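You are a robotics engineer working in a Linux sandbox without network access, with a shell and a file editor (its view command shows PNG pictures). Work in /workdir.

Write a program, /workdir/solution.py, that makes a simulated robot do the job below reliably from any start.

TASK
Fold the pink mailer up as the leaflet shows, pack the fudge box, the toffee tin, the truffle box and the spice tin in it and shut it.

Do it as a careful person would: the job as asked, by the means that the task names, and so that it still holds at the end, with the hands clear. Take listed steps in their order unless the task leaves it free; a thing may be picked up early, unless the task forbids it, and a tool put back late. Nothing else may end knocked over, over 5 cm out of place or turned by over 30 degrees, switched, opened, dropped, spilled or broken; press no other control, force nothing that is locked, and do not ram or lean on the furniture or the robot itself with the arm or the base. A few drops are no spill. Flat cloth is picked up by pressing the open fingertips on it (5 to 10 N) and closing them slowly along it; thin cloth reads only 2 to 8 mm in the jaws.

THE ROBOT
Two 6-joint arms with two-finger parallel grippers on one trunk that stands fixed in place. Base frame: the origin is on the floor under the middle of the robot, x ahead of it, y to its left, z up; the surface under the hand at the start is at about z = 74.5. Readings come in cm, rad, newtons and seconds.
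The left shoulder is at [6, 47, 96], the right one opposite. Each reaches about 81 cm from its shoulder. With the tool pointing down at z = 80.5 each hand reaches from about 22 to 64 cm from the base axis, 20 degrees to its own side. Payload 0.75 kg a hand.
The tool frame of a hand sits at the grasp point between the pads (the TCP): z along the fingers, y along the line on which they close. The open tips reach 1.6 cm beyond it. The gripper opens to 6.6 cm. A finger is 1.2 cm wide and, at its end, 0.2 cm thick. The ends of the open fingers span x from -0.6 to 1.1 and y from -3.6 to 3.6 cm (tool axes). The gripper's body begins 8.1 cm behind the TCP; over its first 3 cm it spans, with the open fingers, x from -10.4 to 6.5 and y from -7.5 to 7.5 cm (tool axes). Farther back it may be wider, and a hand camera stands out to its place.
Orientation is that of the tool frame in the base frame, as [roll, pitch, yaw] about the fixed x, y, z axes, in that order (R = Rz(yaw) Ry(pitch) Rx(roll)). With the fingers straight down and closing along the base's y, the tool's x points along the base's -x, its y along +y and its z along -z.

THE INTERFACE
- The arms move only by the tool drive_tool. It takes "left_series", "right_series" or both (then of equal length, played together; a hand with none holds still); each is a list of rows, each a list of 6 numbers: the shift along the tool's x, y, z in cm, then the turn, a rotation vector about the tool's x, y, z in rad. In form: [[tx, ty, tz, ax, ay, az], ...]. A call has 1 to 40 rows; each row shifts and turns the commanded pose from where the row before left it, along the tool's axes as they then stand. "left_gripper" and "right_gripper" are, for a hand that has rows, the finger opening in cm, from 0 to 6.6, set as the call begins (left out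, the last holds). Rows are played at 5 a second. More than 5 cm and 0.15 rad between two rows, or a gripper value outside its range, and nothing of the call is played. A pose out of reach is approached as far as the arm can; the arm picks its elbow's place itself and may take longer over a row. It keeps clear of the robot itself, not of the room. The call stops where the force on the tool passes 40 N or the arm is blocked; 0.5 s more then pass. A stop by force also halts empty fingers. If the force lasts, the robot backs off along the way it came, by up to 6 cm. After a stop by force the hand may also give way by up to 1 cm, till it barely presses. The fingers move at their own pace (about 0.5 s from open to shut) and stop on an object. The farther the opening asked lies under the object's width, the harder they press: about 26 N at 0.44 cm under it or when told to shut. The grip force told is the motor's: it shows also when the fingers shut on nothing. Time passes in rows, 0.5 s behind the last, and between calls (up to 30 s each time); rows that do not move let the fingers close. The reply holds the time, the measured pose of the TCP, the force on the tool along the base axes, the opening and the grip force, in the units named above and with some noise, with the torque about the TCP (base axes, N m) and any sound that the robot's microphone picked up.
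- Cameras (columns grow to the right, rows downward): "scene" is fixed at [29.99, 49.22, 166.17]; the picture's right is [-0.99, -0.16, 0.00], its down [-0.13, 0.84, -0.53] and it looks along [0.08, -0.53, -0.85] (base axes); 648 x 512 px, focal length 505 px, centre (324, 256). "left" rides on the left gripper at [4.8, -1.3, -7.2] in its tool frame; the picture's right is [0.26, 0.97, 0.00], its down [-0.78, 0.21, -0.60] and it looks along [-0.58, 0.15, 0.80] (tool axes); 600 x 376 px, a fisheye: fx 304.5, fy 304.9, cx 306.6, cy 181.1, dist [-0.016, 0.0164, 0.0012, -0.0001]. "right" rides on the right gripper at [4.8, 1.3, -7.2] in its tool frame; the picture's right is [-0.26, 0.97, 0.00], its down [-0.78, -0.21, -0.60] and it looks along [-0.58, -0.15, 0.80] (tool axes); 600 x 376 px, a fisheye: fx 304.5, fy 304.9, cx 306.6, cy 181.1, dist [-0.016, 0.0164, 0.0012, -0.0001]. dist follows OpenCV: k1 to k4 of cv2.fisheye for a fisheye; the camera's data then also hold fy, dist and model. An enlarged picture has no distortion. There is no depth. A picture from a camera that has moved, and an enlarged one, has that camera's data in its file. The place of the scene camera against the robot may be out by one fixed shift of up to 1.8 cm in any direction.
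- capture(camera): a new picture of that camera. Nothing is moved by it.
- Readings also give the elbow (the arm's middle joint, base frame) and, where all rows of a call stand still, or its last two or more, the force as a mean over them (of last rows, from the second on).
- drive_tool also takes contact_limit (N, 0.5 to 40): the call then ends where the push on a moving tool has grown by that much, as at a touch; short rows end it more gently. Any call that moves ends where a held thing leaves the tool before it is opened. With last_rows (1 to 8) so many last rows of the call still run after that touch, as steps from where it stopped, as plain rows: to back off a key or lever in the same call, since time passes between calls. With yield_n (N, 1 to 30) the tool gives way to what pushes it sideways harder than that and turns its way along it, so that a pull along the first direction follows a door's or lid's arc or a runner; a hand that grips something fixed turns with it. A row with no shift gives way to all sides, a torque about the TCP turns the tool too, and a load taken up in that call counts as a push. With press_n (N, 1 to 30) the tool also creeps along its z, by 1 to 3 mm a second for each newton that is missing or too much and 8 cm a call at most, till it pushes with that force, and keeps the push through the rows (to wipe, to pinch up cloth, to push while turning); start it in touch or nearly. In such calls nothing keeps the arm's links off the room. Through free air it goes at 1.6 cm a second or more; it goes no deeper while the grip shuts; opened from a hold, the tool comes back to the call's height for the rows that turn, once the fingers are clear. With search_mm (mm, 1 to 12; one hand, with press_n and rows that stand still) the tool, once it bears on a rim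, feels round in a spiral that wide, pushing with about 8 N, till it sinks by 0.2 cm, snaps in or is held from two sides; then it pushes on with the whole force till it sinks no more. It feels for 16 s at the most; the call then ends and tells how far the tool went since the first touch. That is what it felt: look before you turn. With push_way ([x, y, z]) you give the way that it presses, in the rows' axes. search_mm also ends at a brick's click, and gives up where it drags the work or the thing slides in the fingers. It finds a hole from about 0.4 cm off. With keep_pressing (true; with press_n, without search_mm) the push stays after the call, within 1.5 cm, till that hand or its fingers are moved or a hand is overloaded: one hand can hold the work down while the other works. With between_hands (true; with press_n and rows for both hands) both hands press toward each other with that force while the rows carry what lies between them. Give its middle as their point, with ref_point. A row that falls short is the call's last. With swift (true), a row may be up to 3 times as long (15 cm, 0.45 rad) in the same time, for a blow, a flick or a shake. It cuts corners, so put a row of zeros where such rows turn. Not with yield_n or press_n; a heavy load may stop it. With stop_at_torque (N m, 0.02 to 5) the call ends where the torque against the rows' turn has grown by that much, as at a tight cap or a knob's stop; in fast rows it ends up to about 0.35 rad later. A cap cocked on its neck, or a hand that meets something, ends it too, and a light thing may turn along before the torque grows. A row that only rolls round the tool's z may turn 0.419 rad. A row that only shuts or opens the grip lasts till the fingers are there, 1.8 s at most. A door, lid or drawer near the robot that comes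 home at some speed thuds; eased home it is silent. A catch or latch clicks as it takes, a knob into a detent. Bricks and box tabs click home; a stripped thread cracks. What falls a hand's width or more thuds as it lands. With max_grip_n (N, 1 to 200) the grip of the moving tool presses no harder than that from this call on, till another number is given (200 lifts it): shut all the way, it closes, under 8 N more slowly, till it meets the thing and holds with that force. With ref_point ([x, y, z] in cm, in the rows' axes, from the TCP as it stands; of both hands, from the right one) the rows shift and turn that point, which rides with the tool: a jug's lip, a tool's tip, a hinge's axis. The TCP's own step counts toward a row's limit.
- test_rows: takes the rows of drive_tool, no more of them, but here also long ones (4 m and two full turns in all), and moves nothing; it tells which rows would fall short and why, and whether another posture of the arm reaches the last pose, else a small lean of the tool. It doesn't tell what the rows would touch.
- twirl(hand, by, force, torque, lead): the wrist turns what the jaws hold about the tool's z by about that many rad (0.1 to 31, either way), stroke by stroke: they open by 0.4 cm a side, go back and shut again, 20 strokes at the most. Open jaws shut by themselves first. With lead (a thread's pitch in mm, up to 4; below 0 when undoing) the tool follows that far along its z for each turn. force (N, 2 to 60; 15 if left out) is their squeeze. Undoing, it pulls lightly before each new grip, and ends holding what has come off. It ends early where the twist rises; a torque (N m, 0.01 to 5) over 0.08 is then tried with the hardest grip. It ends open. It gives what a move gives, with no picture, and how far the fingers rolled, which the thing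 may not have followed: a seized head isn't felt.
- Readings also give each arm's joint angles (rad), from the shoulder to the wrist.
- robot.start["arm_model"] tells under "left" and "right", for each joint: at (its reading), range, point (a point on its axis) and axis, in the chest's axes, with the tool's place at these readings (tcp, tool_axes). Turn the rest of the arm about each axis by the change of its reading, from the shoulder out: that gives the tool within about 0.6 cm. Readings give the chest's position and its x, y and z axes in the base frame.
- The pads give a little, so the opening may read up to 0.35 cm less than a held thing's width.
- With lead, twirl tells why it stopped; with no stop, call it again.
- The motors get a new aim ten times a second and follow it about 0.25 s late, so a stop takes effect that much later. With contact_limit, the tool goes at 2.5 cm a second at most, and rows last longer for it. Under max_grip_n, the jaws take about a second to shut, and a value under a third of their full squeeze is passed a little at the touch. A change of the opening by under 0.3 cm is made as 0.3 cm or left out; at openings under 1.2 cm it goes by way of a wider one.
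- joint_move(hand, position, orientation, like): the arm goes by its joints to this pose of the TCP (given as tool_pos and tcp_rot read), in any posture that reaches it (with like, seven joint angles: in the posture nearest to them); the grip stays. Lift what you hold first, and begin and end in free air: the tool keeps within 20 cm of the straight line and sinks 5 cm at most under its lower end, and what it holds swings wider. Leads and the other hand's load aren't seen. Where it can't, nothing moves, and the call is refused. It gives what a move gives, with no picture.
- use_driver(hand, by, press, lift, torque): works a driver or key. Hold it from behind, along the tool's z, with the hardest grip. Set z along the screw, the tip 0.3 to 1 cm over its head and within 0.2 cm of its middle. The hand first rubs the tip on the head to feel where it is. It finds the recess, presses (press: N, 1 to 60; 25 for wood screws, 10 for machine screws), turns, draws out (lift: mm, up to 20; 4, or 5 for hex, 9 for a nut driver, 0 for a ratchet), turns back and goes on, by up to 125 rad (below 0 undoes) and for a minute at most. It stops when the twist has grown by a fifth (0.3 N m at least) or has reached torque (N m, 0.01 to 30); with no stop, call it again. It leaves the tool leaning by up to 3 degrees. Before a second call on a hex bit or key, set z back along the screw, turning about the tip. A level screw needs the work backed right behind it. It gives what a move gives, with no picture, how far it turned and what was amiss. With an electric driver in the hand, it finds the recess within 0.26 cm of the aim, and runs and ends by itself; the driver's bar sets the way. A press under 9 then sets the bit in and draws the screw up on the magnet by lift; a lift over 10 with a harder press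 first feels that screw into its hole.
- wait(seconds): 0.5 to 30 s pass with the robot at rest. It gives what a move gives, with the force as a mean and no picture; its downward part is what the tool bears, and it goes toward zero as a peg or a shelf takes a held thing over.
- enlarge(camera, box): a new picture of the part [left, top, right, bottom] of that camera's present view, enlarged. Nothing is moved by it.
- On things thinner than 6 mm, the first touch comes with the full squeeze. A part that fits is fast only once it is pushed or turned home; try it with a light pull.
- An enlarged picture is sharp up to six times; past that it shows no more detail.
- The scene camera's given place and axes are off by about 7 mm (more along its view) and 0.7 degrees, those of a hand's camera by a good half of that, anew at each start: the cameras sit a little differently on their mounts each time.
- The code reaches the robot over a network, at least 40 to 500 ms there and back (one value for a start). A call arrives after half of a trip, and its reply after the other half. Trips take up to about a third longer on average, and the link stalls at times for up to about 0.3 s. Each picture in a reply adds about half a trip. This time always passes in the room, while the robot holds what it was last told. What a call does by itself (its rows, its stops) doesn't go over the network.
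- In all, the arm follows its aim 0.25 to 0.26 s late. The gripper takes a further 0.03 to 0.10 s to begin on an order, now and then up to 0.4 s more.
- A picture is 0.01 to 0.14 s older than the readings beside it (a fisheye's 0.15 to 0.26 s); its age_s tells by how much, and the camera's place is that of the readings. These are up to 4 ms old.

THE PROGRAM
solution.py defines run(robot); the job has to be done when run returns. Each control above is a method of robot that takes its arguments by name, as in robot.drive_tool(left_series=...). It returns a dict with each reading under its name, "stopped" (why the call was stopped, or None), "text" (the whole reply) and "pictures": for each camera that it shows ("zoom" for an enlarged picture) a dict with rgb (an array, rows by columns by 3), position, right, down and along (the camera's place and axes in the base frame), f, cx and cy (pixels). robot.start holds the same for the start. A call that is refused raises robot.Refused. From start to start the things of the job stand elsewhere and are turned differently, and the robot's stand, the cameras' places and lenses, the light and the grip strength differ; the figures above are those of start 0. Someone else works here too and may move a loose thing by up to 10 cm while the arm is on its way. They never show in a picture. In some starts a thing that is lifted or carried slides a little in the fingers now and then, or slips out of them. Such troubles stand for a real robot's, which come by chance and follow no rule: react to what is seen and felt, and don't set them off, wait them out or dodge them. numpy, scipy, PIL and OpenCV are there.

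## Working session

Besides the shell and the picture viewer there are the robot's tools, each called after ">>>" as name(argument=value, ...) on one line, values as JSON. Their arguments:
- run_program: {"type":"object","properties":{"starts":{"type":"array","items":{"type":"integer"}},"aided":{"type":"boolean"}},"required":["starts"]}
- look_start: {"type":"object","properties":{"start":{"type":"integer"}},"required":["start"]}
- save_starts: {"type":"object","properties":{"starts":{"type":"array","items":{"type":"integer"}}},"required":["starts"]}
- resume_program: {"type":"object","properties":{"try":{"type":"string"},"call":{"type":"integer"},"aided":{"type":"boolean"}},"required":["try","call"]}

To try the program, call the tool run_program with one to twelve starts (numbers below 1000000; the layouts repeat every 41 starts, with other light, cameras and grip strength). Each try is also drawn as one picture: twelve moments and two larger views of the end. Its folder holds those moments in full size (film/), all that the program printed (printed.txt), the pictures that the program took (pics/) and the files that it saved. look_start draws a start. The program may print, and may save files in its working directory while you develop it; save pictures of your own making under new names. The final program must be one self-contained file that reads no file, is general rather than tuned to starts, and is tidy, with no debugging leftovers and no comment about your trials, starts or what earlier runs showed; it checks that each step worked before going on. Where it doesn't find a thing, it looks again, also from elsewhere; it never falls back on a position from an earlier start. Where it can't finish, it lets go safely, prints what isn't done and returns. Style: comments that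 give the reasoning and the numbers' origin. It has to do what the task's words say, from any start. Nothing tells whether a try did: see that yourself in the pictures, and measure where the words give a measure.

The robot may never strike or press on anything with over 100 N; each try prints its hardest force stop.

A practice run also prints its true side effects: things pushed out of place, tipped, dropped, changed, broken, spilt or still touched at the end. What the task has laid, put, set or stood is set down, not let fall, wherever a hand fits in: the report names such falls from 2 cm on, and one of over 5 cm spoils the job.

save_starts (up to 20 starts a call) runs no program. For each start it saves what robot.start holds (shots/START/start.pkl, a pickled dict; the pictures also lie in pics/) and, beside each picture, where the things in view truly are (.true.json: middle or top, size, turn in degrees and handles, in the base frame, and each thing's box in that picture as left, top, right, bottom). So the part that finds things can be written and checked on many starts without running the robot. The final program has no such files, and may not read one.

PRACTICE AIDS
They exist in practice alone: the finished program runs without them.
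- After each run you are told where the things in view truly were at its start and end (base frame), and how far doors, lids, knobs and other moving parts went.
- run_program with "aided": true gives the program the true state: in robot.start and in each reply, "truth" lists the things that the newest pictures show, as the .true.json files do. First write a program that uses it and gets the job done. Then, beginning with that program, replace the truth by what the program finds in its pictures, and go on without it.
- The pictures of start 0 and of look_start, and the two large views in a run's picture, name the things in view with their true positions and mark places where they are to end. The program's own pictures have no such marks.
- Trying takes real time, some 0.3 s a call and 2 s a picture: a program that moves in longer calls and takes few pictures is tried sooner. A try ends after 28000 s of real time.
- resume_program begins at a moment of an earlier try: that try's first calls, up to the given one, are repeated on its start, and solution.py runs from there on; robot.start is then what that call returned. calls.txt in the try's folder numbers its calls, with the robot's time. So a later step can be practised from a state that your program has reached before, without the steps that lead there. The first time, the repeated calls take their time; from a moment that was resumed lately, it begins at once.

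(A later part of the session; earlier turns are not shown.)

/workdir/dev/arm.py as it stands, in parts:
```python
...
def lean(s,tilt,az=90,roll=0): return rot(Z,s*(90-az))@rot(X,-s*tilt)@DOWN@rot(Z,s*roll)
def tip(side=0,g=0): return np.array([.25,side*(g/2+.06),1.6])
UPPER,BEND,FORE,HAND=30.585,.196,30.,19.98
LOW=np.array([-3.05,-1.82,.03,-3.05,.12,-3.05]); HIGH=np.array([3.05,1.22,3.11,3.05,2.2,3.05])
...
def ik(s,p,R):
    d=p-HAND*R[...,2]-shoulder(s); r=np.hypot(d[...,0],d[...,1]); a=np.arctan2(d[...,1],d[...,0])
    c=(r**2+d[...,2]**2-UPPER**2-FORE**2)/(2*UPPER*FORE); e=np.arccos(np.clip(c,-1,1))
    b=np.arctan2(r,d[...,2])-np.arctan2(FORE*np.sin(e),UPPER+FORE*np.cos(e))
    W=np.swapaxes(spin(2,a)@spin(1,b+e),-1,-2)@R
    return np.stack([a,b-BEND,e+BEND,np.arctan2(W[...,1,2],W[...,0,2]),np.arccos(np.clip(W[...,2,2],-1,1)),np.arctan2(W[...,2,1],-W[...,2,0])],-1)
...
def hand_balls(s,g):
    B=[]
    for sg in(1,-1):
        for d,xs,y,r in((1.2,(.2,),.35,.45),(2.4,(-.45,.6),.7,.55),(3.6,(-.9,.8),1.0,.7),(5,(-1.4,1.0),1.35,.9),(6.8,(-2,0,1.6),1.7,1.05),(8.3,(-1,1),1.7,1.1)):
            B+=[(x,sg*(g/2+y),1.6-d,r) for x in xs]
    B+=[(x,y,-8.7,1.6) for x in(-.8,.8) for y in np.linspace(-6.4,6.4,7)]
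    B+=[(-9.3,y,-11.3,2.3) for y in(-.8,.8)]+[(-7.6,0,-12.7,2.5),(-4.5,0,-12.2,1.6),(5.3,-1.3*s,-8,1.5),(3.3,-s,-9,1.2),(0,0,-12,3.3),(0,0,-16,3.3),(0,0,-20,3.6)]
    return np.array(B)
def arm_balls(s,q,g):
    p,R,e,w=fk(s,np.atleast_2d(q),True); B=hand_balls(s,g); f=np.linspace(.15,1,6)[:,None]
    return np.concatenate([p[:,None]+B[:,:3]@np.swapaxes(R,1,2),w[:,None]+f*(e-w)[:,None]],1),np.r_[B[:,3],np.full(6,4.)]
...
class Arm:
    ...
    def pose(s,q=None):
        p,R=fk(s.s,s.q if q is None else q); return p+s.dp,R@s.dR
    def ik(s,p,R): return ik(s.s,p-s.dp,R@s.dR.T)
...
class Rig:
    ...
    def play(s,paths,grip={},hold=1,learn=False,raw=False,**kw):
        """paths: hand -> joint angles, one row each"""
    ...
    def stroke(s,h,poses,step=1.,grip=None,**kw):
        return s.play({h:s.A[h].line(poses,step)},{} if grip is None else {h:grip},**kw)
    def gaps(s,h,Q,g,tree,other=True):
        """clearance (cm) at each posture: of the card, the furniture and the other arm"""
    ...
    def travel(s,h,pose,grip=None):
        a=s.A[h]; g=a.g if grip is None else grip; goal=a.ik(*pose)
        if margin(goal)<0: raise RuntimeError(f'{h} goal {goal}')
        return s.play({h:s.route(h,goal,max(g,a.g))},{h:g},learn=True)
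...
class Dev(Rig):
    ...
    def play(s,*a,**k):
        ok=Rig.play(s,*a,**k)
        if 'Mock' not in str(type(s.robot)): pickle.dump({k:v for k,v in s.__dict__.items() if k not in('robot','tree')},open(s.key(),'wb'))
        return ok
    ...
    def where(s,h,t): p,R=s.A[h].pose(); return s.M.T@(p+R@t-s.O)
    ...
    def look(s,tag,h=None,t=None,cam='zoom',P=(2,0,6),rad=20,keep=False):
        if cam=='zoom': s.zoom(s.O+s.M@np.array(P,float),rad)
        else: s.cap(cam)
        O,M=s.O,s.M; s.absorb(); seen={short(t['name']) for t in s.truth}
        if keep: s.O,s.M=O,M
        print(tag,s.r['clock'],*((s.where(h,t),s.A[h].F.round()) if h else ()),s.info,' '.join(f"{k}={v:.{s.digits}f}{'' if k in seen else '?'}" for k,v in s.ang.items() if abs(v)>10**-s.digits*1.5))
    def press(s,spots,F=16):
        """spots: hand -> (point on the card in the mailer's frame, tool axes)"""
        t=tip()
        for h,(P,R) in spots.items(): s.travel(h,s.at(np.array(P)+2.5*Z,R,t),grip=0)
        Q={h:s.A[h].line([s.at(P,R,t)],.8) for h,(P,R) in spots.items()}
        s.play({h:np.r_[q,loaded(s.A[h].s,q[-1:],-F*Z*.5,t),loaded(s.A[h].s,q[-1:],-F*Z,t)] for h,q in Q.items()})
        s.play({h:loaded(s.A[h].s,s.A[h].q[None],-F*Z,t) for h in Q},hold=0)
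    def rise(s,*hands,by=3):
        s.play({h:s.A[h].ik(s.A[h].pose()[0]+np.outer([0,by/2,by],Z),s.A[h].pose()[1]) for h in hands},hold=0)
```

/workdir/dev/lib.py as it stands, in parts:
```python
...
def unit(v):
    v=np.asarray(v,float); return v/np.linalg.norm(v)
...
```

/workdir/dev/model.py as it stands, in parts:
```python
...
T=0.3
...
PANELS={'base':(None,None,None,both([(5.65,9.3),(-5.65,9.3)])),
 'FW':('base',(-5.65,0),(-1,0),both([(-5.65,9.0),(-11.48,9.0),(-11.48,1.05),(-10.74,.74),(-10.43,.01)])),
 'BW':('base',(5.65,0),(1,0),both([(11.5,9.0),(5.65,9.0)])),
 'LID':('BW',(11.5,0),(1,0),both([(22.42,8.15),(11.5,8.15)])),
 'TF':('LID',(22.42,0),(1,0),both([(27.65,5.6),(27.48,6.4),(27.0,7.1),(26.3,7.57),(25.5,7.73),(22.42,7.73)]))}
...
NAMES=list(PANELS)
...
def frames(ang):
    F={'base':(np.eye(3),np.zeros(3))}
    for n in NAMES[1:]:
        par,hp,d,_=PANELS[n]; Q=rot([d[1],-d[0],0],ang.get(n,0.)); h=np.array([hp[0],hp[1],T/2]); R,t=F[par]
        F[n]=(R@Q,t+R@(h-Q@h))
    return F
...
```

```bash
cd /workdir; cat dev/arm.py dev/ops.py; cat solution.py; cat tools/dry.py
```

```text
from model import *
import re
from scipy.spatial import cKDTree
SIDES={'left':1,'right':-1}; OTHER={'left':'right','right':'left'}
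def turn_vec(R): return Rot.from_matrix(R).as_rotvec()
def lean(s,tilt,az=90,roll=0): return rot(Z,s*(90-az))@rot(X,-s*tilt)@DOWN@rot(Z,s*roll)
def tip(side=0,g=0): return np.array([.25,side*(g/2+.06),1.6])
UPPER,BEND,FORE,HAND=30.585,.196,30.,19.98
LOW=np.array([-3.05,-1.82,.03,-3.05,.12,-3.05]); HIGH=np.array([3.05,1.22,3.11,3.05,2.2,3.05])
def spin(k,a):
    R=np.zeros(np.shape(a)+(3,3)); i,j=(k+1)%3,(k+2)%3
    R[...,k,k]=1; R[...,i,i]=R[...,j,j]=np.cos(a); R[...,j,i]=np.sin(a); R[...,i,j]=-np.sin(a); return R
def shoulder(s): return np.array([6.,47*s,96.])
def fk(s,q,joints=False):
    q=np.asarray(q); A=spin(2,q[...,0]); F=A@spin(1,q[...,1]+q[...,2])
    e=shoulder(s)+UPPER*(A@spin(1,q[...,1]+BEND))[...,2]; w=e+FORE*F[...,2]
    R=F@spin(2,q[...,3])@spin(1,q[...,4])@spin(2,q[...,5]); p=w+HAND*R[...,2]
    return (p,R,e,w) if joints else (p,R)
def ik(s,p,R):
    d=p-HAND*R[...,2]-shoulder(s); r=np.hypot(d[...,0],d[...,1]); a=np.arctan2(d[...,1],d[...,0])
    c=(r**2+d[...,2]**2-UPPER**2-FORE**2)/(2*UPPER*FORE); e=np.arccos(np.clip(c,-1,1))
    b=np.arctan2(r,d[...,2])-np.arctan2(FORE*np.sin(e),UPPER+FORE*np.cos(e))
    W=np.swapaxes(spin(2,a)@spin(1,b+e),-1,-2)@R
    return np.stack([a,b-BEND,e+BEND,np.arctan2(W[...,1,2],W[...,0,2]),np.arccos(np.clip(W[...,2,2],-1,1)),np.arctan2(W[...,2,1],-W[...,2,0])],-1)
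def margin(q):
    """least distance (rad) of a joint path to a limit, the straight wrist or the stretched elbow"""
    q=np.atleast_2d(q); m=min((q-LOW).min(),(HIGH-q).min(),q[:,2].min()-BEND-.15)
    return m if len(q)<2 or np.abs(np.diff(q,axis=0)).max()<2 else -1
def hand_balls(s,g):
    B=[]
    for sg in(1,-1):
        for d,xs,y,r in((1.2,(.2,),.35,.45),(2.4,(-.45,.6),.7,.55),(3.6,(-.9,.8),1.0,.7),(5,(-1.4,1.0),1.35,.9),(6.8,(-2,0,1.6),1.7,1.05),(8.3,(-1,1),1.7,1.1)):
            B+=[(x,sg*(g/2+y),1.6-d,r) for x in xs]
    B+=[(x,y,-8.7,1.6) for x in(-.8,.8) for y in np.linspace(-6.4,6.4,7)]
    B+=[(-9.3,y,-11.3,2.3) for y in(-.8,.8)]+[(-7.6,0,-12.7,2.5),(-4.5,0,-12.2,1.6),(5.3,-1.3*s,-8,1.5),(3.3,-s,-9,1.2),(0,0,-12,3.3),(0,0,-16,3.3),(0,0,-20,3.6)]
    return np.array(B)
def arm_balls(s,q,g):
    p,R,e,w=fk(s,np.atleast_2d(q),True); B=hand_balls(s,g); f=np.linspace(.15,1,6)[:,None]
    return np.concatenate([p[:,None]+B[:,:3]@np.swapaxes(R,1,2),w[:,None]+f*(e-w)[:,None]],1),np.r_[B[:,3],np.full(6,4.)]
def panel_grid(step=.7):
    G={}
    for n in NAMES:
        poly=np.array(PANELS[n][3]); lo,hi=poly.min(0),poly.max(0)
        g=np.stack(np.meshgrid(*[np.linspace(a+.02,b-.02,int((b-a)/step)+2) for a,b in zip(lo,hi)]),-1).reshape(-1,2); g=np.r_[g[inside(poly,g)],poly]
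        G[n]=np.c_[g,np.full(len(g),T/2)]
    return G
GRID=panel_grid()
def cloud(angs,skip=()):
    return np.vstack([GRID[n]@R.T+t for a in angs for n,(R,t) in frames(a).items() if n not in skip])
def between(a,b,step,turn):
    (p0,R0),(p,R)=a,b; w=turn_vec(R0.T@R); k=int(max(np.linalg.norm(p-p0)/step,np.linalg.norm(w)/turn)+1-1e-6) or 1
    return [(p0+(p-p0)*j/k,R0@Rot.from_rotvec(w*j/k).as_matrix()) for j in range(1,k+1)]
class Arm:
    def __init__(s,name,r):
        s.name=name; s.s=SIDES[name]
        s.lo=np.array([-3.5,-8,-13,-4.5,-2,-4])*1e-3; s.hi=np.array([3.5,30,4,4.5,8,4])*1e-3
        s.read(r); s.sync(); s.dp=np.zeros(3); s.dR=np.eye(3); s.g=s.open
    def read(s,r):
        s.q=ik(s.s,np.array(r[s.name+'_tool_pos']),Rot.from_euler('xyz',r[s.name+'_tcp_rot']).as_matrix()); s.open=r[s.name+'_opening']
        s.F=np.array(r.get(s.name+'_mean force',r[s.name+'_wrist_force']))
    def sync(s): s.qc=s.q.copy(); s.qd=s.q.copy()
    def pose(s,q=None):
        p,R=fk(s.s,s.q if q is None else q); return p+s.dp,R@s.dR
    def ik(s,p,R): return ik(s.s,p-s.dp,R@s.dR.T)
    def line(s,poses,step=3.,start=None):
        last=s.pose(s.qd) if start is None else start; L=[]
        for pose,st in zip(poses,np.broadcast_to(step,len(poses))): L+=between(last,pose,st,.11); last=pose
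        return s.ik(np.array([x[0] for x in L]),np.array([x[1] for x in L]))
STIFF=np.array([160,200,200,50,150,8.])
def loaded(s,Q,F,t):
    """aims at which the tool point t, held at the postures Q, pushes with the forces F"""
    at=lambda q:(lambda p,R:p+R@t)(*fk(s,q))
    J=(at(Q[:,None]+1e-5*np.eye(6))-at(Q)[:,None])*1e3
    return Q+(J*np.broadcast_to(F,(len(Q),3))[:,None]).sum(2)/STIFF
class Rig:
    def __init__(s,robot):
        s.robot=robot; s.r=robot.start; s.A={h:Arm(h,s.r) for h in SIDES}
        s.scene=robot.start['pictures'].get('scene') or s.cap('scene'); s.truth=robot.start.get("truth"); s.ang={n:0 for n in NAMES[1:]}; s.rng=np.random.default_rng(0)
        s.tree=None
    cap=Bot.cap; zoom=Bot.zoom
    def play(s,paths,grip={},hold=1,learn=False,raw=False,**kw):
        """paths: hand -> joint angles, one row each"""
        n=max(len(q) for q in paths.values())+hold; plan={}; runs={}
        for h,Q in paths.items():
            a=s.A[h]
            if margin(np.r_[[a.qd],Q])<-.07 or (Q[:,2]<BEND+.01).any(): raise RuntimeError(f'{h} cannot reach {Q.min(0)} {Q.max(0)}')
            q=a.qd; o=a.qc-q; L=[]; run=np.zeros(6)
            for q2 in list(Q)+[Q[-1]]*(n-len(Q)):
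                d=q2-q; o=np.clip(o+12*d,-a.hi,-a.lo); run=np.where(run*d>=0,run+d,d); q=q2; L.append((q,q if raw else q+o))
            plan[h]=L; runs[h]=run
        seq={h:[] for h in paths}; prev={h:fk(s.A[h].s,s.A[h].qc) for h in paths}
        for i in range(n):
            tgt={h:fk(s.A[h].s,plan[h][i][1]) for h in paths}
            k=max(len(between(prev[h],tgt[h],4.9,.148)) for h in paths)
            for h in paths:
                (p0,R0),(p,R)=prev[h],tgt[h]; w=turn_vec(R0.T@R)
                for j in range(1,k+1):
                    pj,Rj=p0+(p-p0)*j/k,R0@Rot.from_rotvec(w*j/k).as_matrix(); pp,Rp=prev[h]
                    seq[h].append(([float(x) for x in np.r_[Rp.T@(pj-pp),turn_vec(Rp.T@Rj)]],plan[h][i])); prev[h]=(pj,Rj)
        N=len(seq[h])
        for a0 in range(0,N,40):
            args=dict(kw)
            for h in paths:
                args[h+'_series']=[x[0] for x in seq[h][a0:a0+40]]
                if h in grip: args[h+'_gripper']=s.A[h].g=grip[h]
            s.r=s.robot.drive_tool(**args)
            for a in s.A.values(): a.read(s.r)
            extra=[l for l in s.r['text'].split('\n') if not re.match(r'(stops so far|clock|left_|right_|chest|left joints|right joints)',l)]
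            if extra: print('   NOTE',s.r['clock'],extra)
            for h in paths: a=s.A[h]; a.qd,a.qc=seq[h][min(N,a0+40)-1][1]
            if s.r['stopped']:
                for a in s.A.values(): a.sync()
                return False
        if raw:
            for h in paths: s.A[h].qd=s.A[h].q.copy()
        if learn:
            for h in paths:
                a=s.A[h]; e=a.q-a.qc; run=runs[h]
                a.lo=np.where(run>.02,a.lo+.5*np.clip(e-a.lo,-.01,.01),a.lo); a.hi=np.where(run<-.02,a.hi+.5*np.clip(e-a.hi,-.01,.01),a.hi); a.hi=np.maximum(a.hi,a.lo); a.qd=a.q.copy()
        return True
    def stroke(s,h,poses,step=1.,grip=None,**kw):
        return s.play({h:s.A[h].line(poses,step)},{} if grip is None else {h:grip},**kw)
    def gaps(s,h,Q,g,tree,other=True):
        """clearance (cm) at each posture: of the card, the furniture and the other arm"""
        a=s.A[h]; P,r=arm_balls(a.s,Q,g); P=P+a.dp
        d=np.minimum(tree.query(P,distance_upper_bound=12)[0],P[...,2]-74.5)
        d=np.minimum(d,np.hypot(np.maximum(P[...,0]-18.3,0),np.maximum(P[...,2]-81.4,0)))
        if other:
            o=s.A[OTHER[h]]; Po,ro=arm_balls(o.s,o.q,o.g)
            d=np.minimum(d,(np.linalg.norm(P[:,:,None]-Po[0]-o.dp,axis=3)-ro).min(2)-1)
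        return (d-r).min(1)
    def joint_line(s,h,qs):
        Q=[]
        for q0,q1 in zip(qs,qs[1:]):
            f=np.linspace(0,1,41)[:,None]; L=q0+f*(q1-q0); p,R=fk(s.A[h].s,L)
            c=np.max([np.linalg.norm(np.diff(p,axis=0),axis=1)/4.2,np.linalg.norm(turn_vec(np.swapaxes(R[:-1],1,2)@R[1:]),axis=1)/.135,np.full(40,np.abs(q1-q0).max()/40/.2)],0)
            c=np.r_[0,np.cumsum(c)]; Q+=list(q0+np.interp(np.linspace(0,c[-1],int(c[-1])+2)[1:],c,f[:,0])[:,None]*(q1-q0))
        return np.array(Q)
    def route(s,h,goal,g,room=2.5):
        a=s.A[h]; ends=np.array([a.q,goal]); e=s.gaps(h,ends,g,s.tree)-.3; pe,Re=fk(a.s,ends)
        def ok(Q):
            Q=np.r_[(Q+np.r_[[a.q],Q[:-1]])/2,Q]; p=fk(a.s,Q)[0]
            need=np.minimum(room,(e+.15*np.linalg.norm(p[:,None]-pe,axis=2)).min(1)); return (s.gaps(h,Q,g,s.tree)>=need).all()
        C=[s.joint_line(h,ends)]
        if ok(C[0]): return C[0]
        for i in range(300):
            out=[a.ik(p+a.dp-R[:,2]*s.rng.uniform(0,8)+Z*s.rng.uniform(0,8+i/15)+s.rng.normal(size=3)*i/60*[1,1,0],R@a.dR) for p,R in zip(pe,Re)]
            if min(margin(q) for q in out)>0: C.append(s.joint_line(h,[a.q]+[out[:1],out[1:],out][i%3]+[goal]))
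        for Q in sorted(C[1:],key=len):
            if ok(Q): return Q
        raise RuntimeError(f'no way for {h}; ends {e}')
    def travel(s,h,pose,grip=None):
        a=s.A[h]; g=a.g if grip is None else grip; goal=a.ik(*pose)
        if margin(goal)<0: raise RuntimeError(f'{h} goal {goal}')
        return s.play({h:s.route(h,goal,max(g,a.g))},{h:g},learn=True)
SHORT={'left':'L','right':'R','outer wall':'OW','wall top':'WT','inner wall':'IW','front ear':'FE','back ear':'BE','lid wing':'WG','front wall':'FW','back wall':'BW','lid':'LID','tuck flap':'TF'}
def short(n):
    n=n[12:]
    if n in SHORT: return SHORT[n]
    s,_,r=n.partition(' '); return SHORT.get(s,s)+SHORT.get(r,r)
class Dev(Rig):
    digits=0
    """development only: state from the truth"""
    def key(s): return f"/workdir/dev/states/{s.r['clock']}_{s.r['left_tool_pos'][0]}_{s.r['right_tool_pos'][1]}.pkl"
    def __init__(s,robot):
        s.robot=robot; s.r=robot.start
        if s.r['clock']>0:
            val=lambda f:np.array(os.path.basename(f)[:-4].split('_'),float); f=min(os.listdir('/workdir/dev/states'),key=lambda f:np.abs((val(f)-val(s.key()))*[.3,1,1]).sum())
            s.__dict__.update(pickle.load(open('/workdir/dev/states/'+f,'rb'))); s.robot=robot; s.zoom(s.O+2*Z,20); s.absorb()
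        else: Rig.__init__(s,robot); s.absorb()
    def play(s,*a,**k):
        ok=Rig.play(s,*a,**k)
        if 'Mock' not in str(type(s.robot)): pickle.dump({k:v for k,v in s.__dict__.items() if k not in('robot','tree')},open(s.key(),'wb'))
        return ok
    def absorb(s):
        for t in s.truth or []:
            if t['name']=='pink mailer': s.O,s.M=mailer([t]); s.info=f"[{t['centre']} yaw {t['yaw']+90:.0f} tilt {t['tilt']}]"
            elif 'now' in t: s.ang[short(t['name'])]=t['now']
        s.tree=cKDTree(s.O+cloud([s.ang])@s.M.T)
    def at(s,P,R,t): return (s.O+s.M@(np.array(P,float)-R@t),s.M@R)
    def where(s,h,t): p,R=s.A[h].pose(); return s.M.T@(p+R@t-s.O)
    def on(s,n,ang,P): R,t=frames(ang)[n]; return R@np.array(P,float)+t
    def look(s,tag,h=None,t=None,cam='zoom',P=(2,0,6),rad=20,keep=False):
        if cam=='zoom': s.zoom(s.O+s.M@np.array(P,float),rad)
        else: s.cap(cam)
        O,M=s.O,s.M; s.absorb(); seen={short(t['name']) for t in s.truth}
        if keep: s.O,s.M=O,M
        print(tag,s.r['clock'],*((s.where(h,t),s.A[h].F.round()) if h else ()),s.info,' '.join(f"{k}={v:.{s.digits}f}{'' if k in seen else '?'}" for k,v in s.ang.items() if abs(v)>10**-s.digits*1.5))
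    def press(s,spots,F=16):
        """spots: hand -> (point on the card in the mailer's frame, tool axes)"""
        t=tip()
        for h,(P,R) in spots.items(): s.travel(h,s.at(np.array(P)+2.5*Z,R,t),grip=0)
        Q={h:s.A[h].line([s.at(P,R,t)],.8) for h,(P,R) in spots.items()}
        s.play({h:np.r_[q,loaded(s.A[h].s,q[-1:],-F*Z*.5,t),loaded(s.A[h].s,q[-1:],-F*Z,t)] for h,q in Q.items()})
        s.play({h:loaded(s.A[h].s,s.A[h].q[None],-F*Z,t) for h in Q},hold=0)
    def rise(s,*hands,by=3):
        s.play({h:s.A[h].ik(s.A[h].pose()[0]+np.outer([0,by/2,by],Z),s.A[h].pose()[1]) for h in hands},hold=0)
from arm import *
import itertools
def leans(s,tilts,azs,rolls): return np.array([lean(s,t,a,r) for r in rolls for t in tilts for a in azs])
def scoop(out,tilt,along,flip):
    """open hand whose outer finger stands lowest; out is the level direction to that finger"""
    out=unit(out); e=np.cross(Z,out); return rot(out,-along)@rot(e,tilt)@np.c_[-flip*np.cross(out,Z),flip*out,-Z]
class Ops(Dev):
    def rate(s,h,keys,Rs,ts,g,other=None,bare=4.):
        """room (cm) that each way of holding the hand leaves along a stroke; keys: (tip point, fold angles)"""
        a=s.A[h]; n,k=len(Rs),len(keys); Rs=np.broadcast_to(Rs if Rs.ndim==4 else Rs[:,None],(n,k,3,3)); ts=np.broadcast_to(ts,(n,3))
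        P=np.array([x[0] for x in keys],float); R=s.M@Rs; p=s.O+P@s.M.T-np.einsum('nkij,nj->nki',R,ts)
        Q=a.ik(p,R); m=np.minimum(np.minimum(Q-LOW,HIGH-Q).min((1,2)),Q[...,2].min(1)-BEND-.15)
        if k>1: m=np.where(np.abs(np.diff(Q,axis=1)).max((1,2))<1.5,m,-1)
        ok=np.flatnonzero(m>0); room=np.full(n,-9.); parts=np.full((n,4),-9.)
        B,r=arm_balls(a.s,Q[ok].reshape(-1,6),g); B=B.reshape(len(ok),k,len(r),3)+a.dp
        own=np.r_[hand_balls(a.s,g)[:,:3],np.full((6,3),99)]; near=(np.linalg.norm(own-ts[ok,None],axis=2)<bare)*9.
        card=np.min([(cKDTree(cloud([{**s.ang,**ang}])).query((B[:,i]-s.O)@s.M,distance_upper_bound=9)[0]-r+near).min(1) for i,(_,ang) in enumerate(keys)],0) if len(ok) else 0
        fixed=(np.minimum(B[...,2]-74.5+(own[:,2]>-5)*(own[:,2]<9)*9,np.hypot(np.maximum(B[...,0]-18.3,0),np.maximum(B[...,2]-81.4,0)))-r).min((1,2))
        arm=np.full(len(ok),9.)
        if other is not None and len(ok): arm=np.min([(np.linalg.norm(B[:,i,:,None]-other[0][min(i,len(other[0])-1)],axis=3)-r[:,None]-other[1]).min((1,2)) for i in range(k)],0)-.7
        parts[ok]=np.c_[card+0*arm,fixed+.5,arm,12*m[ok]]; room=parts.min(1)
        s.parts=parts; s.swept={j:(B[i],r) for i,j in enumerate(ok)}
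        return room
import sys; sys.path.insert(0,'/workdir/dev')
from arm import *
def run(robot):
    b=Dev(robot); at=b.at; L,Rt=b.A['left'],b.A['right']; t=tip(0,0); b.ang['BW']=43; b.ang['LID']=9; b.truth=None; b.absorb()
    def look(tag,keep=True,P=(6,0,6)): b.look(f'{tag} R{Rt.F.round()}','left',t,P=P,rad=6,keep=keep)
    b.rise('right')
    b.press({'left':((2,17.5,.3),DOWN),'right':((2,-17.5,.3),DOWN)},10); look('pressed',False)
    Q={}
    for h,a in b.A.items():
        p,R=a.pose(); Q[h]=loaded(a.s,a.ik(p+np.outer(np.linspace(0,1,6),[3.5,0,0]),R),-10*Z,t)
    b.play(Q); look('dragged',False); b.rise('left','right')
    b.press({'right':((2,-17.5,.3),lean(-1,30,100,0))},18); look('held',False)
    A=lambda bw,lid=0:{'BW':bw,'LID':lid}
    P=lambda bw,lid,u,w,v=5.5:b.on('LID',A(bw,lid),(u,v,w))
    Rs=lean(1,62,100,0)
    b.travel('left',at(P(38,9,21.5,-4.5,16),Rs,t),grip=0); b.stroke('left',[at(P(38,9,21.5,-4,5.5),Rs,t)],2)
    b.stroke('left',[at(P(a,l,21,-.5),Rs,t) for a,l in((43,12),(55,22),(70,24),(85,24),(100,22))],3); look('up')
    Rd=lean(1,40,100,0)
    for a,l,u in((115,20,19),(130,15,16),(145,5,12),(160,0,10.3),(172,0,10.3),(180,0,10.3)):
        b.stroke('left',[at(P(a,l,u,-.3,3),Rd,t)],1.5); look(a)
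    b.stroke('left',[at(P(a,0,10.3,-.3),Rd,t) for a in (160,140,120,100,80,70)],1.5); look('back')
    p,R=L.pose(); b.stroke('left',[(p+[2,12,3],R)],3); look('off'); robot.wait(seconds=5); b.look('later',P=(5,0,4),rad=6)
# kinematic dry run: dry.py START|state.pkl  (no physics; catches reach and coding errors)
import sys,pickle,json,runpy,glob,numpy as np
from scipy.spatial.transform import Rotation as Rot
class Mock:
    class Refused(Exception): pass
    def __init__(s,k):
        if k[0]=='t':  # tCLOCK: the newest saved state at that time
            import os; d=pickle.load(open(max(glob.glob(f'/workdir/dev/states/{k[1:]}_*'),key=os.path.getmtime),'rb')); s.start={**d['r'],'truth':d['truth'],'pictures':{}}
        else:
            s.start=pickle.load(open(f'/workdir/shots/{k}/start.pkl','rb')); tr={}
            for f in glob.glob(f'/workdir/shots/{k}/pics/*.true.json'):
                d=json.load(open(f))
                for t in (d if isinstance(d,list) else d['things']): tr[t['name']]=t
            s.start['truth']=list(tr.values())
        s.r={**s.start,'text':'clock','stopped':None}; s.pics=pickle.load(open('/workdir/shots/5/start.pkl','rb'))['pictures']; s.pics.update(s.start['pictures'])
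    def drive_tool(s,**k):
        s.r=dict(s.r)
        for h in('left','right'):
            if h+'_series' in k:
                p=np.array(s.r[h+'_tool_pos']); R=Rot.from_euler('xyz',s.r[h+'_tcp_rot']).as_matrix(); n=len(k[h+'_series'])
                for row in k[h+'_series']: p=p+R@row[:3]; R=R@Rot.from_rotvec(row[3:]).as_matrix()
                s.r[h+'_tool_pos']=list(p); s.r[h+'_tcp_rot']=list(Rot.from_matrix(R).as_euler('xyz'))
                if h+'_gripper' in k: s.r[h+'_opening']=k[h+'_gripper']
        s.r['clock']=round(s.r['clock']+n/5+.8,1); return s.r
    def wait(s,seconds): return s.r
    def capture(s,camera): return {**s.r,'pictures':s.pics}
    def enlarge(s,camera,box): return {**s.r,'pictures':{'zoom':s.pics[camera]}}
import os; os.chdir('/tmp'); m=Mock(sys.argv[1]); runpy.run_path('/workdir/solution.py')['run'](m); print('dry ok',m.r['clock'])
```

View /workdir/start0/pics/000_scene.png

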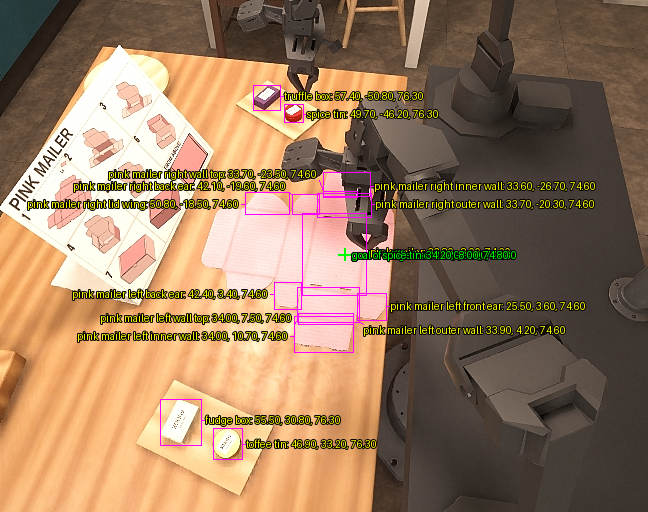

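```bash
cd /workdir; ls runs | tail -40; ls runs/033_start5 runs/033_start5/*/ | head -60; ls pics; ls shots/5 shots/5/pics; nproc; free -g
```

```text
002_start1
003_start0
004_start7
005_start7
006_start5
007_start5
008_start5
009_start5
010_start3
010_start5
011_start5
012_start5
013_start5
014_start5
015_start5
016_start5
017_start5
018_start5
019_start5
020_start5
021_start5
022_start5
023_start5
024_start5
025_start5
026_start5
027_start5
028_start5
029_start5
030_start5
031_start5
032_start5
033_start5
runs/033_start5:
calls.txt
film
film.png
pics
printed.txt
solution.py

runs/033_start5/film/:
00_32s.png
01_41s.png
02_46s.png
03_51s.png
04_57s.png
05_62s.png
06_62s.png
07_67s.png
08_72s.png
09_79s.png
10_87s.png
11_87s.png

runs/033_start5/pics/:
032_zoom.json
032_zoom.png
040_zoom.json
040_zoom.png
042_zoom.json
042_zoom.png
049_zoom.json
049_zoom.png
054_zoom.json
054_zoom.png
056_zoom.json
056_zoom.png
059_zoom.json
059_zoom.png
061_zoom.json
061_zoom.png
064_zoom.json
064_zoom.png
066_zoom.json
066_zoom.png
068_zoom.json
068_zoom.png
071_zoom.json
071_zoom.png
073_zoom.json
073_zoom.png
076_zoom.json
076_zoom.png
a.png
flat.png
m0.png
m12.png
m18.png
m6.png
shots/5:
pics
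start.pkl

shots/5/pics:
000_left.json
000_left.png
000_left.true.json
000_right.json
000_right.png
000_right.true.json
000_scene.json
000_scene.png
000_scene.true.json
2
               total        used        free      shared  buff/cache   available
Mem:               3           0           3           0           0           3
Swap:              0           0           0
```

```bash
cd /workdir; cat runs/030_start5/solution.py; tail -20 runs/030_start5/printed.txt; cat runs/021_start5/solution.py; python3 - <<'E'
import json
d=json.load(open('shots/5/pics/000_scene.true.json'))
for t in (d if isinstance(d,list) else d['things'])[:16]: print({k:v for k,v in t.items() if k!='box'})
E
```

```text
import sys; sys.path.insert(0,'/workdir/dev')
from arm import *
def run(robot):
    b=Dev(robot); at=b.at; L,Rt=b.A['left'],b.A['right']; t=tip(1,6.6); b.ang['BW']=0; b.ang['LID']=0; b.digits=1; b.ang['LWG']=0
    def look(tag): b.look(f"{tag} {((L.q-L.qc)*1e3).astype(int)} {Rt.F[2]:.0f} {L.open}",'left',tip(1,L.open),P=(0,17,1),rad=6,keep=True)
    Rl=lean(1,15,90,0); C=np.array([0,21.4,0]); E=np.eye(6)
    S=C+[.3,.6,0]
    b.travel('left',at(S+4*Z,Rl,t)); b.stroke('left',[at(S+1*Z,Rl,t)],1)
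    q=L.qc.copy(); b.play({'left':q+np.outer(np.linspace(.01,.04,4),E[1])},raw=True); look('down')
    q=L.q+.016*E[1]; b.play({'left':q[None]},raw=True); look('light')
    for g in (5,3.5):
        b.play({'left':q[None]},{'left':g},raw=True); look('in')
    for i in range(9):
        d=-(.01 if i<6 else .02)*E[1]-.002*E[0]; b.play({'left':q+np.outer([.5,1],d)},raw=True,hold=0); q=q+d; look('up')
down [ -1 -32  -5  -7   3   5] 22 6.55 42.3 [-0.34 22.46  0.04] [-5.  3. 15.] [[32.8, -2.1, 74.6] yaw 0 tilt 0] 
light [  1 -15  -1  -5   2   4] 24 6.61 43.7 [-0.34 22.46  0.03] [-2.  3.  6.] [[32.8, -2.1, 74.6] yaw 0 tilt 0] 
in [  2 -14  -1 -10   5   6] 25 4.99 45.4 [-0.39 21.66  0.24] [-4.  3.  4.] [[32.8, -2.1, 74.6] yaw 0 tilt 0] 
in [ 10 -11  -1   0   6   4] 26 3.62 47.0 [-0.21 21.4   0.23] [1. 5. 3.] [[32.9, -2.2, 74.6] yaw -1 tilt 0] LWT=0.4 LIW=0.5
up [10  0  0  5  5  1] 26 3.6 48.4 [-0.25 21.42  0.2 ] [ 2.  4. -1.] [[32.9, -2.2, 74.6] yaw -1 tilt 0] LWT=0.3 LIW=0.5
up [10  8  0  3  5  2] 25 3.68 49.8 [-0.29 21.41  0.19] [ 2.  5. -1.] [[32.9, -2.2, 74.6] yaw -1 tilt 0] LWT=0.3 LIW=0.5
up [12 17  0  7  9 -6] 26 3.62 51.3 [-0.38 21.42  0.23] [ 3.  6. -4.] [[32.9, -2.3, 74.6] yaw -1 tilt 0] LWT=0.3 LIW=0.5
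up [13 27  0  9  8 -6] 25 3.68 52.7 [-0.37 21.42  0.23] [ 7.  5. -7.] [[32.9, -2.3, 74.6] yaw -1 tilt 0] LWT=0.3 LIW=0.5
up [15 32  0  4 12  0] 26 3.68 54.1 [-0.39 21.34  0.43] [ 4.  6. -9.] [[32.9, -2.3, 74.6] yaw -1 tilt 0] LWT=1.0 LIW=1.2
up [17 33  0  8 11  0] 28 3.74 55.5 [-0.24 21.29  0.75] [ 7.  5. -7.] [[33.0, -2.3, 74.6] yaw -1 tilt 0] LWT=2.6 LIW=3.1
up [21 29  3  4 10  7] 29 3.74 56.9 [ 0.13 21.04  1.65] [ 5.  7. -5.] [[33.1, -2.4, 74.6] yaw -2 tilt 0] LWT=6.9 LIW=8.1
up [20 24  2  2 14 12] 28 3.71 58.3 [ 0.38 20.61  2.65] [ 4.  7. -2.] [[33.2, -2.5, 74.6] yaw -3 tilt 0] LWT=11.7 LIW=13.3
up [16 23  2  0 11  4] 28 3.62 59.7 [ 0.5  20.09  3.5 ] [ 1.  7. -4.] [[33.2, -2.5, 74.6] yaw -3 tilt 0] LWT=14.4 LIW=20.5
import sys; sys.path.insert(0,'/workdir/dev')
from arm import *
def run(robot):
    b=Dev(robot); at=b.at; L,Rt=b.A['left'],b.A['right']
    Rh=lean(-1,42,75,0); Rl=lean(1,39,78,0); t=tip(1,6.6); H=np.array([-3.5,-6.5,0])
    b.travel('right',at(H+3*Z,Rh,tip()),0); b.travel('left',at((23.2,9.8,3),Rl,t),6.6)
    Q=Rt.line([at(H+.9*Z,Rh,tip()),at(H+.2*Z,Rh,tip())],.6); Q=np.r_[Q,loaded(-1,Q[[-1,-1]],np.outer([8,16],-Z),tip())]
    b.play({'right':Q,'left':L.line([at((23.2,9.8,-.3),Rl,t)],.6)})
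    look=lambda tag,**k:b.look(tag,'left',t,**k); z=b.where('left',t)[2]
    C=np.array([22.3,8.1,0]); F=-8*unit(C-H)
    Q=L.line([at(C+(z-.15)*Z,Rl,t)],.4); Q=np.r_[Q,loaded(1,Q[[-1,-1,-1]],np.outer([.3,.6,1],b.M@F),t)]
    for th,la in ((0,0),(1,1),(3,4),(5,7),(8,11),(11,15),(11,20),(11,24),(11,28)):
        p,R=at(b.on('LID',{'BW':th,'LID':la},C+z*Z),rot(Y,-th-la)@Rl,t); Q=np.r_[Q,loaded(1,L.ik(p,R)[None],b.M@rot(Y,-th-la*.65)@F,t)]
    b.play({'left':Q},hold=0); look('up',P=(13,2,3),rad=16,keep=True)
    P=b.where('left',t); b.stroke('left',[at(P+[2.5,2.5,0],rot(Y,-35)@Rl,t),at((23.4,10.3,1.5),Rl,t),at((23.2,9.8,z+.25),Rl,t)],[1.5,2,.7]); look('off',P=(18,5,3),rad=12)
    la=b.ang['LID']; U=np.array([22.5,6.6,-1.6])
    b.stroke('left',[at((22.6,6.8,z+.25),Rl,t)],.8); look('under',P=(18,5,3),rad=12)
    for th in(5,15,30,50,70,90,103):
        tilt=min(39+th*1.2,62); U=np.array([22.5,6.2,-1.7/np.tan(np.radians(tilt))])
        b.stroke('left',[at(b.on('LID',{'BW':th,'LID':la+min(th,9)},U),rot(Y,-min(.6*th+la,58))@lean(1,tilt,90,0),t)],2); look(str(th),P=(6,0,8),rad=20)
    P=b.where('left',t); b.stroke('left',[at(P+[4,0,1],rot(Y,-58)@lean(1,62,90,0),t),at(P+[4,10,1],rot(Y,-58)@lean(1,62,90,0),t)],2); look('off',P=(6,0,8),rad=20)
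{'name': 'pink mailer', 'centre': [33.4, -2.4, 74.6], 'size': [18.6, 11.3, 0.3], 'yaw': -93.0, 'tilt': 0, 'foot_top_z': [74.5, 74.8]}
{'name': 'fudge box', 'centre': [41.5, 40.4, 76.3], 'size': [6.2, 4.0, 2.0], 'yaw': 143.0, 'tilt': 0, 'foot_top_z': [75.3, 77.3]}
{'name': 'pink mailer inside', 'top': [33.8, -2.4, 74.8], 'size': [14.2, 8.6], 'yaw': -93.0}
{'name': 'toffee tin', 'centre': [35.6, 33.6, 76.3], 'size': [4.6, 4.6, 2.0], 'yaw': 132.0, 'tilt': 0, 'foot_top_z': [75.3, 77.3]}
{'name': 'truffle box', 'centre': [34.4, -45.9, 76.3], 'size': [6.6, 3.6, 2.1], 'yaw': 6.0, 'tilt': 0, 'foot_top_z': [75.3, 77.4]}
{'name': 'spice tin', 'centre': [34.0, -36.9, 76.3], 'size': [4.6, 4.6, 2.0], 'yaw': -5.0, 'tilt': 0, 'foot_top_z': [75.3, 77.3]}
{'name': 'pink mailer left outer wall', 'centre': [34.2, 9.8, 74.6], 'moves': 'turns', 'axis': [1.0, -0.06, 0.0], 'pivot': [34.0, 6.9, 74.6], 'now': -0.0, 'shut_open': [90.0, 0.0]}
{'name': 'pink mailer left wall top', 'centre': [34.4, 13.1, 74.6], 'moves': 'turns', 'axis': [1.0, -0.06, 0.0], 'pivot': [34.3, 12.7, 74.6], 'now': 0.0, 'shut_open': [90.0, 0.0]}
{'name': 'pink mailer left inner wall', 'centre': [34.6, 16.2, 74.6], 'handles': [[34.7, 18.3, 74.6]], 'moves': 'turns', 'axis': [1.0, -0.06, 0.0], 'pivot': [34.4, 13.4, 74.6], 'now': 0.0, 'shut_open': [90.0, 0.0]}
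{'name': 'pink mailer left front ear', 'centre': [25.7, 9.6, 74.6], 'handles': [[26.2, 11.5, 74.6]], 'moves': 'turns', 'axis': [1.0, -0.06, 0.0], 'pivot': [25.4, 7.1, 74.6], 'now': -0.0, 'shut_open': [90.0, 0.0]}
{'name': 'pink mailer left back ear', 'centre': [42.5, 8.6, 74.6], 'handles': [[42.3, 10.5, 74.6]], 'moves': 'turns', 'axis': [1.0, -0.06, 0.0], 'pivot': [42.6, 6.1, 74.6], 'now': 0.0, 'shut_open': [90.0, 0.0]}
{'name': 'pink mailer right inner wall', 'centre': [32.3, -21.0, 74.6], 'handles': [[32.2, -23.1, 74.6]], 'moves': 'turns', 'axis': [-1.0, 0.06, 0.0], 'pivot': [32.5, -18.2, 74.6], 'now': 0.0, 'shut_open': [90.0, 0.0]}
{'name': 'pink mailer right wall top', 'centre': [32.5, -17.8, 74.6], 'moves': 'turns', 'axis': [-1.0, 0.06, 0.0], 'pivot': [32.5, -17.5, 74.6], 'now': 0.0, 'shut_open': [90.0, 0.0]}
{'name': 'pink mailer front wall', 'centre': [24.9, -1.9, 74.6], 'moves': 'turns', 'axis': [0.06, 1.0, 0.0], 'pivot': [27.8, -2.0, 74.6], 'now': 0.0, 'shut_open': [90.0, 0.0]}
{'name': 'pink mailer back wall', 'centre': [42.0, -2.9, 74.6], 'moves': 'turns', 'axis': [-0.06, -1.0, 0.0], 'pivot': [39.1, -2.7, 74.6], 'now': -0.0, 'shut_open': [90.0, 0.0]}
{'name': 'pink mailer right outer wall', 'centre': [32.7, -14.6, 74.6], 'moves': 'turns', 'axis': [-1.0, 0.06, 0.0], 'pivot': [32.9, -11.7, 74.6], 'now': -0.0, 'shut_open': [90.0, 0.0]}
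```

```bash
cd /workdir; cat > dev/job.py <<'E'
from arm import *
def leans(s,tilts,azs,rolls): return np.array([lean(s,t,a,r) for r in rolls for t in tilts for a in azs])
def scoop(out,tilt,along,flip):
    """open hand whose outer finger stands lowest; out is the level direction to that finger"""
    out=unit(out); e=np.cross(Z,out); return rot(out,-along)@rot(e,tilt)@np.c_[-flip*np.cross(out,Z),flip*out,-Z]
BOX=np.array([[np.min(PANELS[n][3],0),np.max(PANELS[n][3],0)] for n in NAMES])
def card_gap(P,ang):
    """distance of points (mailer frame) from the nearest panel"""
    F=frames(ang); d=np.full(P.shape[:-1],99.)
    for n,(lo,hi) in zip(NAMES,BOX):
        R,t=F[n]; q=(P-t)@R; e=np.maximum(np.maximum(lo-q[...,:2],q[...,:2]-hi),0)
        if n[1:]=='WG': e[...,0]=np.maximum(e[...,0],.7*(np.abs(q[...,1])-q[...,0]+2.5))
        d=np.minimum(d,np.sqrt((e**2).sum(-1)+(q[...,2]-T/2)**2)-T/2)
    return d
def ball_gap(A,ra,B,rb):
    """A: (n, a, 3) against B: (b, 3)"""
    c=B.mean(0); A=(A-c).astype(np.float32); B=(B-c).astype(np.float32)
    d=np.sqrt(np.maximum((A**2).sum(-1)[...,None]+(B**2).sum(-1)-2*A@B.T,0)); return ((d-rb).min(-1)-ra).min(-1)
def point(n,ang,P): R,t=frames(ang)[n]; return R@np.array(P,float)+t
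class Job(Dev):
    held=None
    def rate(s,h,P,Rs,ts,g,angs,bare=4.):
        """P (n,k,3) tip points, Rs (n,k,3,3), ts (n,k,3); returns the room (cm) of each of the n ways, and its balls"""
        a=s.A[h]; R=s.M@Rs; Q=a.ik(s.O+P@s.M.T-np.einsum('nkij,nkj->nki',R,ts),R); n,k=Q.shape[:2]
        m=np.minimum(np.minimum(Q-LOW,HIGH-Q).min((1,2)),Q[...,2].min(1)-BEND-.15)
        if k>1: m=np.where(np.abs(np.diff(Q,axis=1)).max((1,2))<1.2,m,-1)
        B,r=arm_balls(a.s,Q.reshape(-1,6),g); B=B.reshape(n,k,len(r),3)+a.dp
        own=np.r_[hand_balls(a.s,g)[:,:3],np.full((6,3),99)]; near=(np.linalg.norm(own-ts[:,:,None],axis=3)<bare)*9.
        L=(B-s.O)@s.M
        card=np.min([(card_gap(L[:,min(i,k-1)],{**s.ang,**ang})-r+near[:,min(i,k-1)]).min(1) for i,ang in enumerate(angs)],0)
        fixed=(np.minimum(B[...,2]-74.5+(np.abs(own[:,2])<6)*9,np.hypot(np.maximum(B[...,0]-18.3,0),np.maximum(B[...,2]-81.4,0)))-r).min((1,2))
        return np.c_[card+.8,fixed+.5,12*m],B.reshape(n,-1,3),np.tile(r,k)
    def plan(s,h,P,Rs,ts,g,angs,spots=None,bare=4.,cost=0):
        """the way of holding the working hand, and the other hand's place, that leave the most room"""
        Rs=np.asarray(Rs); Rs=Rs if Rs.ndim==4 else Rs[:,None]; n,k=len(Rs),np.shape(P)[-2]; o=OTHER[h]; b=s.A[o]
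        P,Rs,ts=np.broadcast_to(P,(n,k,3)),np.broadcast_to(Rs,(n,k,3,3)),np.broadcast_to(ts,(n,k,3))
        parts,B,r=s.rate(h,P,Rs,ts,g,angs,bare); room=parts.min(1); cost=np.broadcast_to(cost,n); soft=lambda d:-np.exp(-d/1.2)
        if spots is None: i=np.argmax(soft(parts).sum(1)-cost); print('  plan',i,parts[i]); return i,None
        H=[(p,t,az,ro) for p in spots for t,az in [(0,90)]+[(t,az) for t in(13,25,36) for az in range(10,200,30)] for ro in(0,-45,45,-90,90)]
        Hp=np.array([x[0] for x in H],float); HR=np.array([lean(b.s,*x[1:]) for x in H])
        hp,HB,hr=s.rate(o,Hp[:,None],HR[:,None],np.broadcast_to(tip(),(len(H),1,3)),0,angs,2.2)
        hs=soft(hp).sum(1)-np.array([x[1] for x in H])*.002-np.repeat(np.arange(len(spots)),len(H)//len(spots))*.03
        if s.held and s.held[0]==o:
            hs+=.25*((np.abs(Hp-s.held[1]).max(1)<1e-6)&(np.abs(HR-s.held[2]).max((1,2))<1e-6))
        keep=np.flatnonzero(hp.min(1)>0); best=(-1e9,)
        for i in np.argsort(cost-soft(parts).sum(1))[:8]:
            d=ball_gap(HB[keep],hr,B[i],r)-.7; score=soft(parts[i]).sum()-cost[i]+hs[keep]+soft(d); j=score.argmax()
            if score[j]>best[0]: best=(score[j],i,keep[j],d[j])
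        _,i,j,d=best; print('  plan',i,parts[i],'hold',H[j],hp[j],f'{d:.1f}')
        return i,(Hp[j],HR[j])
    def clear(s,h):
        """the hand goes up and to its own side"""
        a=s.A[h]
        if s.held and s.held[0]==h: s.rise(h); s.held=None
        s.travel(h,(np.array([33,a.s*27,92.]),DOWN))
    def hold(s,h,spot,F=18):
        if s.held and s.held[0]==h and np.allclose(s.held[1],spot[0]) and np.allclose(s.held[2],spot[1]): return
        if s.held: s.rise(s.held[0]); s.held=None
        a,o=s.A[h],s.A[OTHER[h]]; q=a.ik(*s.at(spot[0]+1.5*Z,spot[1],tip()))
        if s.gaps(h,q,0,cKDTree([[0,0,0]]))[0]<s.gaps(h,q,0,cKDTree([[0,0,0]]),False)[0]-.01 or o.pose()[0][1]*o.s<8: s.clear(o.name)
        s.press({h:spot},F); s.held=(h,*spot)
    def follow(s,h,P,Rs,t,step=1.5,grip=None,**kw):
        k=len(P); Rs=np.broadcast_to(Rs,(k,3,3)); t=np.broadcast_to(t,(k,3))
        return s.stroke(h,[s.at(p,R,x) for p,R,x in zip(P,Rs,t)],step,grip,**kw)
    def lift(s,h,edges,out,span,spots,angs,height):
        """raises a flat panel by its edge"""
        a=s.A[h]; out=np.array(out,float); G=6.6
        ways=[(np.array(E,float),al,f) for E in edges for f in(1,-1) for al in(0,-6,6,-12,12,-20,20)]
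        P=np.array([[E+out*.9+Z*3,E+out*.9,E-out*1.6+Z*height] for E,_,_ in ways]); Rs=np.array([scoop(out,15,al,f) for _,al,f in ways]); ts=np.array([[tip(f,G),tip(f,G),tip(f,3.4)] for *_,f in ways])
        i,spot=s.plan(h,P,Rs,ts,G,[{},{},angs],spots,cost=[abs(w[1])*.01 for w in ways],bare=7.2); E,al,f=ways[i]; R=Rs[i]; t=ts[i,0]; print('  lift',ways[i])
        s.hold(OTHER[h],spot); s.travel(h,s.at(P[i,0],R,t),G); s.follow(h,[E+out*.8+Z],R,t,1)
        tell=lambda tag:s.look(f'{tag} {((a.q-a.qc)*1e3).astype(int)}',h,tip(f,a.open),P=E,rad=6,keep=True)
        at=lambda q:(lambda p,Q:s.M.T@(p+Q@t))(*a.pose(q)); J=np.array([at(a.q+1e-4*e)-at(a.q) for e in np.eye(6)])*1e4; e=np.eye(6)
        s.play({h:a.qc+np.outer(np.linspace(.25,1,4),e[1])*(1/-J[1,2]+.018)},raw=True)
        q=a.q+e[1]*(.008+.3/-J[1,2]); s.play({h:q[None]},raw=True); tell('down')
        s.play({h:q[None]},{h:5},raw=True,hold=0); s.play({h:q[None]},{h:3.4},raw=True); tell('in')
        slack=.008+.3/-J[1,2]+.028; Q=[q-e[1]*slack*x for x in(.25,.5,.75,1)]
        for z in np.arange(.4,height+.1,.4):
            inward=span-np.sqrt(span**2-z**2)+.15*z; d2=z/J[1,2]
            Q.append(Q[3]+e[1]*d2+e[0]*(-inward-d2*J[1]@out)/(J[0]@out))
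        s.play({h:np.array(Q)},raw=True); tell('up')
        p=s.where(h,tip(f,a.open)); s.follow(h,[p+out*1.2+Z*.2,p+out*2.8+Z*.2],R,tip(f,a.open),.8); tell('off')
        return R,f,E
E
cat > solution.py <<'E'
import sys; sys.path.insert(0,'/workdir/dev')
from job import *
def run(robot):
    b=Job(robot); h='left'; s=1; a=b.A[h]
    b.lift(h,[(17.6,13.05*s,0)],(0,s,0),4.9,[(u,-s*v,.3) for u in(17,14) for v in(2,6)],{'LWG':40},3.2)
    t=tip(s,6.6); B=(0,10,25,45,65,85,102); n='LWG'
    P=[(17.8,15.5*s,3),(17.8,15*s,.7),(17.8,10.6*s,.45)]+[point('LID',{'BW':x,'LID':min(x,12)},(17.8,9.6*s,.6)) for x in B[1:]]
    angs=[{},{},{n:45}]+[{'BW':x,'LID':min(x,12),n:50} for x in B[1:]]
    Rs=np.array([[rot(Y,-min(k*x,top))@lean(s,min(45+x,tl),90,0) for x in(0,0)+B] for k in(.7,.85,1) for top in(55,65,80) for tl in(45,55,62)])
    i,spot=b.plan(h,np.array(P),Rs,t,6.6,angs,[(-3.5,-6.5*s,.3),(0,-3*s,.3),(3,-6.5*s,.3)],bare=6)
    b.hold('right',spot); b.travel(h,b.at(P[0],Rs[i,0],t),6.6)
    for j in range(1,len(P)):
        b.follow(h,P[j:j+1],Rs[i,j],t,1.5); 
        if j>1: b.look(j,h,t,P=(10,4,4),rad=9,keep=True)
    p=b.where(h,t); b.follow(h,[p+[3,3,0],p+[3,10,0]],Rs[i,-1],t,2); b.look('off',P=(10,0,4),rad=9)
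E
tools/py tools/dry.py 5 | cut -c1-200
```

```text
  plan 9 [4.08 6.82 3.29] hold ((17, -6, 0.3), 13, 40, 0) [2.43 7.4  4.05] 6.3
  lift (array([17.6 , 13.05,  0.  ]), 6, -1)
down [0 0 0 0 0 0] 15.8 [16.23 14.55 -2.4 ] [-0.  0.  0.] [[33.4, -2.4, 74.6] yaw -3 tilt 0] 
in [0 0 0 0 0 0] 18.0 [16.2  12.99 -2.04] [-0.  0.  0.] [[33.4, -2.4, 74.6] yaw -3 tilt 0] 
up [0 0 0 0 0 0] 21.4 [17.05 10.83  3.63] [-0.  0.  0.] [[33.4, -2.4, 74.6] yaw -3 tilt 0] 
off [0 0 0 0 0 0] 23.2 [17.24 13.59  5.18] [-0.  0.  0.] [[33.4, -2.4, 74.6] yaw -3 tilt 0] 
  plan 23 [3.92 4.48 2.99] hold ((-3.5, -6.5, 0.3), 13, 40, -90) [1.7  2.16 4.68] 8.9
2 44.8 [17.77 10.49  0.34] [-0.  0.  0.] [[33.4, -2.4, 74.6] yaw -3 tilt 0] 
3 46.4 [17.52  9.55  5.25] [-0.  0.  0.] [[33.4, -2.4, 74.6] yaw -3 tilt 0] 
4 48.0 [15.7   9.34  8.28] [-0.  0.  0.] [[33.4, -2.4, 74.6] yaw -3 tilt 0] 
5 49.8 [12.76  9.39 11.27] [-0.  0.  0.] [[33.4, -2.4, 74.6] yaw -3 tilt 0] 
6 51.6 [ 8.99  9.45 13.1 ] [-0.  0.  0.] [[33.4, -2.4, 74.6] yaw -3 tilt 0] 
7 53.2 [ 4.83  9.48 13.51] [-0.  0.  0.] [[33.4, -2.4, 74.6] yaw -3 tilt 0] 
8 54.8 [ 1.36  9.48 12.73] [-0.  0.  0.] [[33.4, -2.4, 74.6] yaw -3 tilt 0] 
off 57.2 [[33.4, -2.4, 74.6] yaw -3 tilt 0] 
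dry ok 57.2
```

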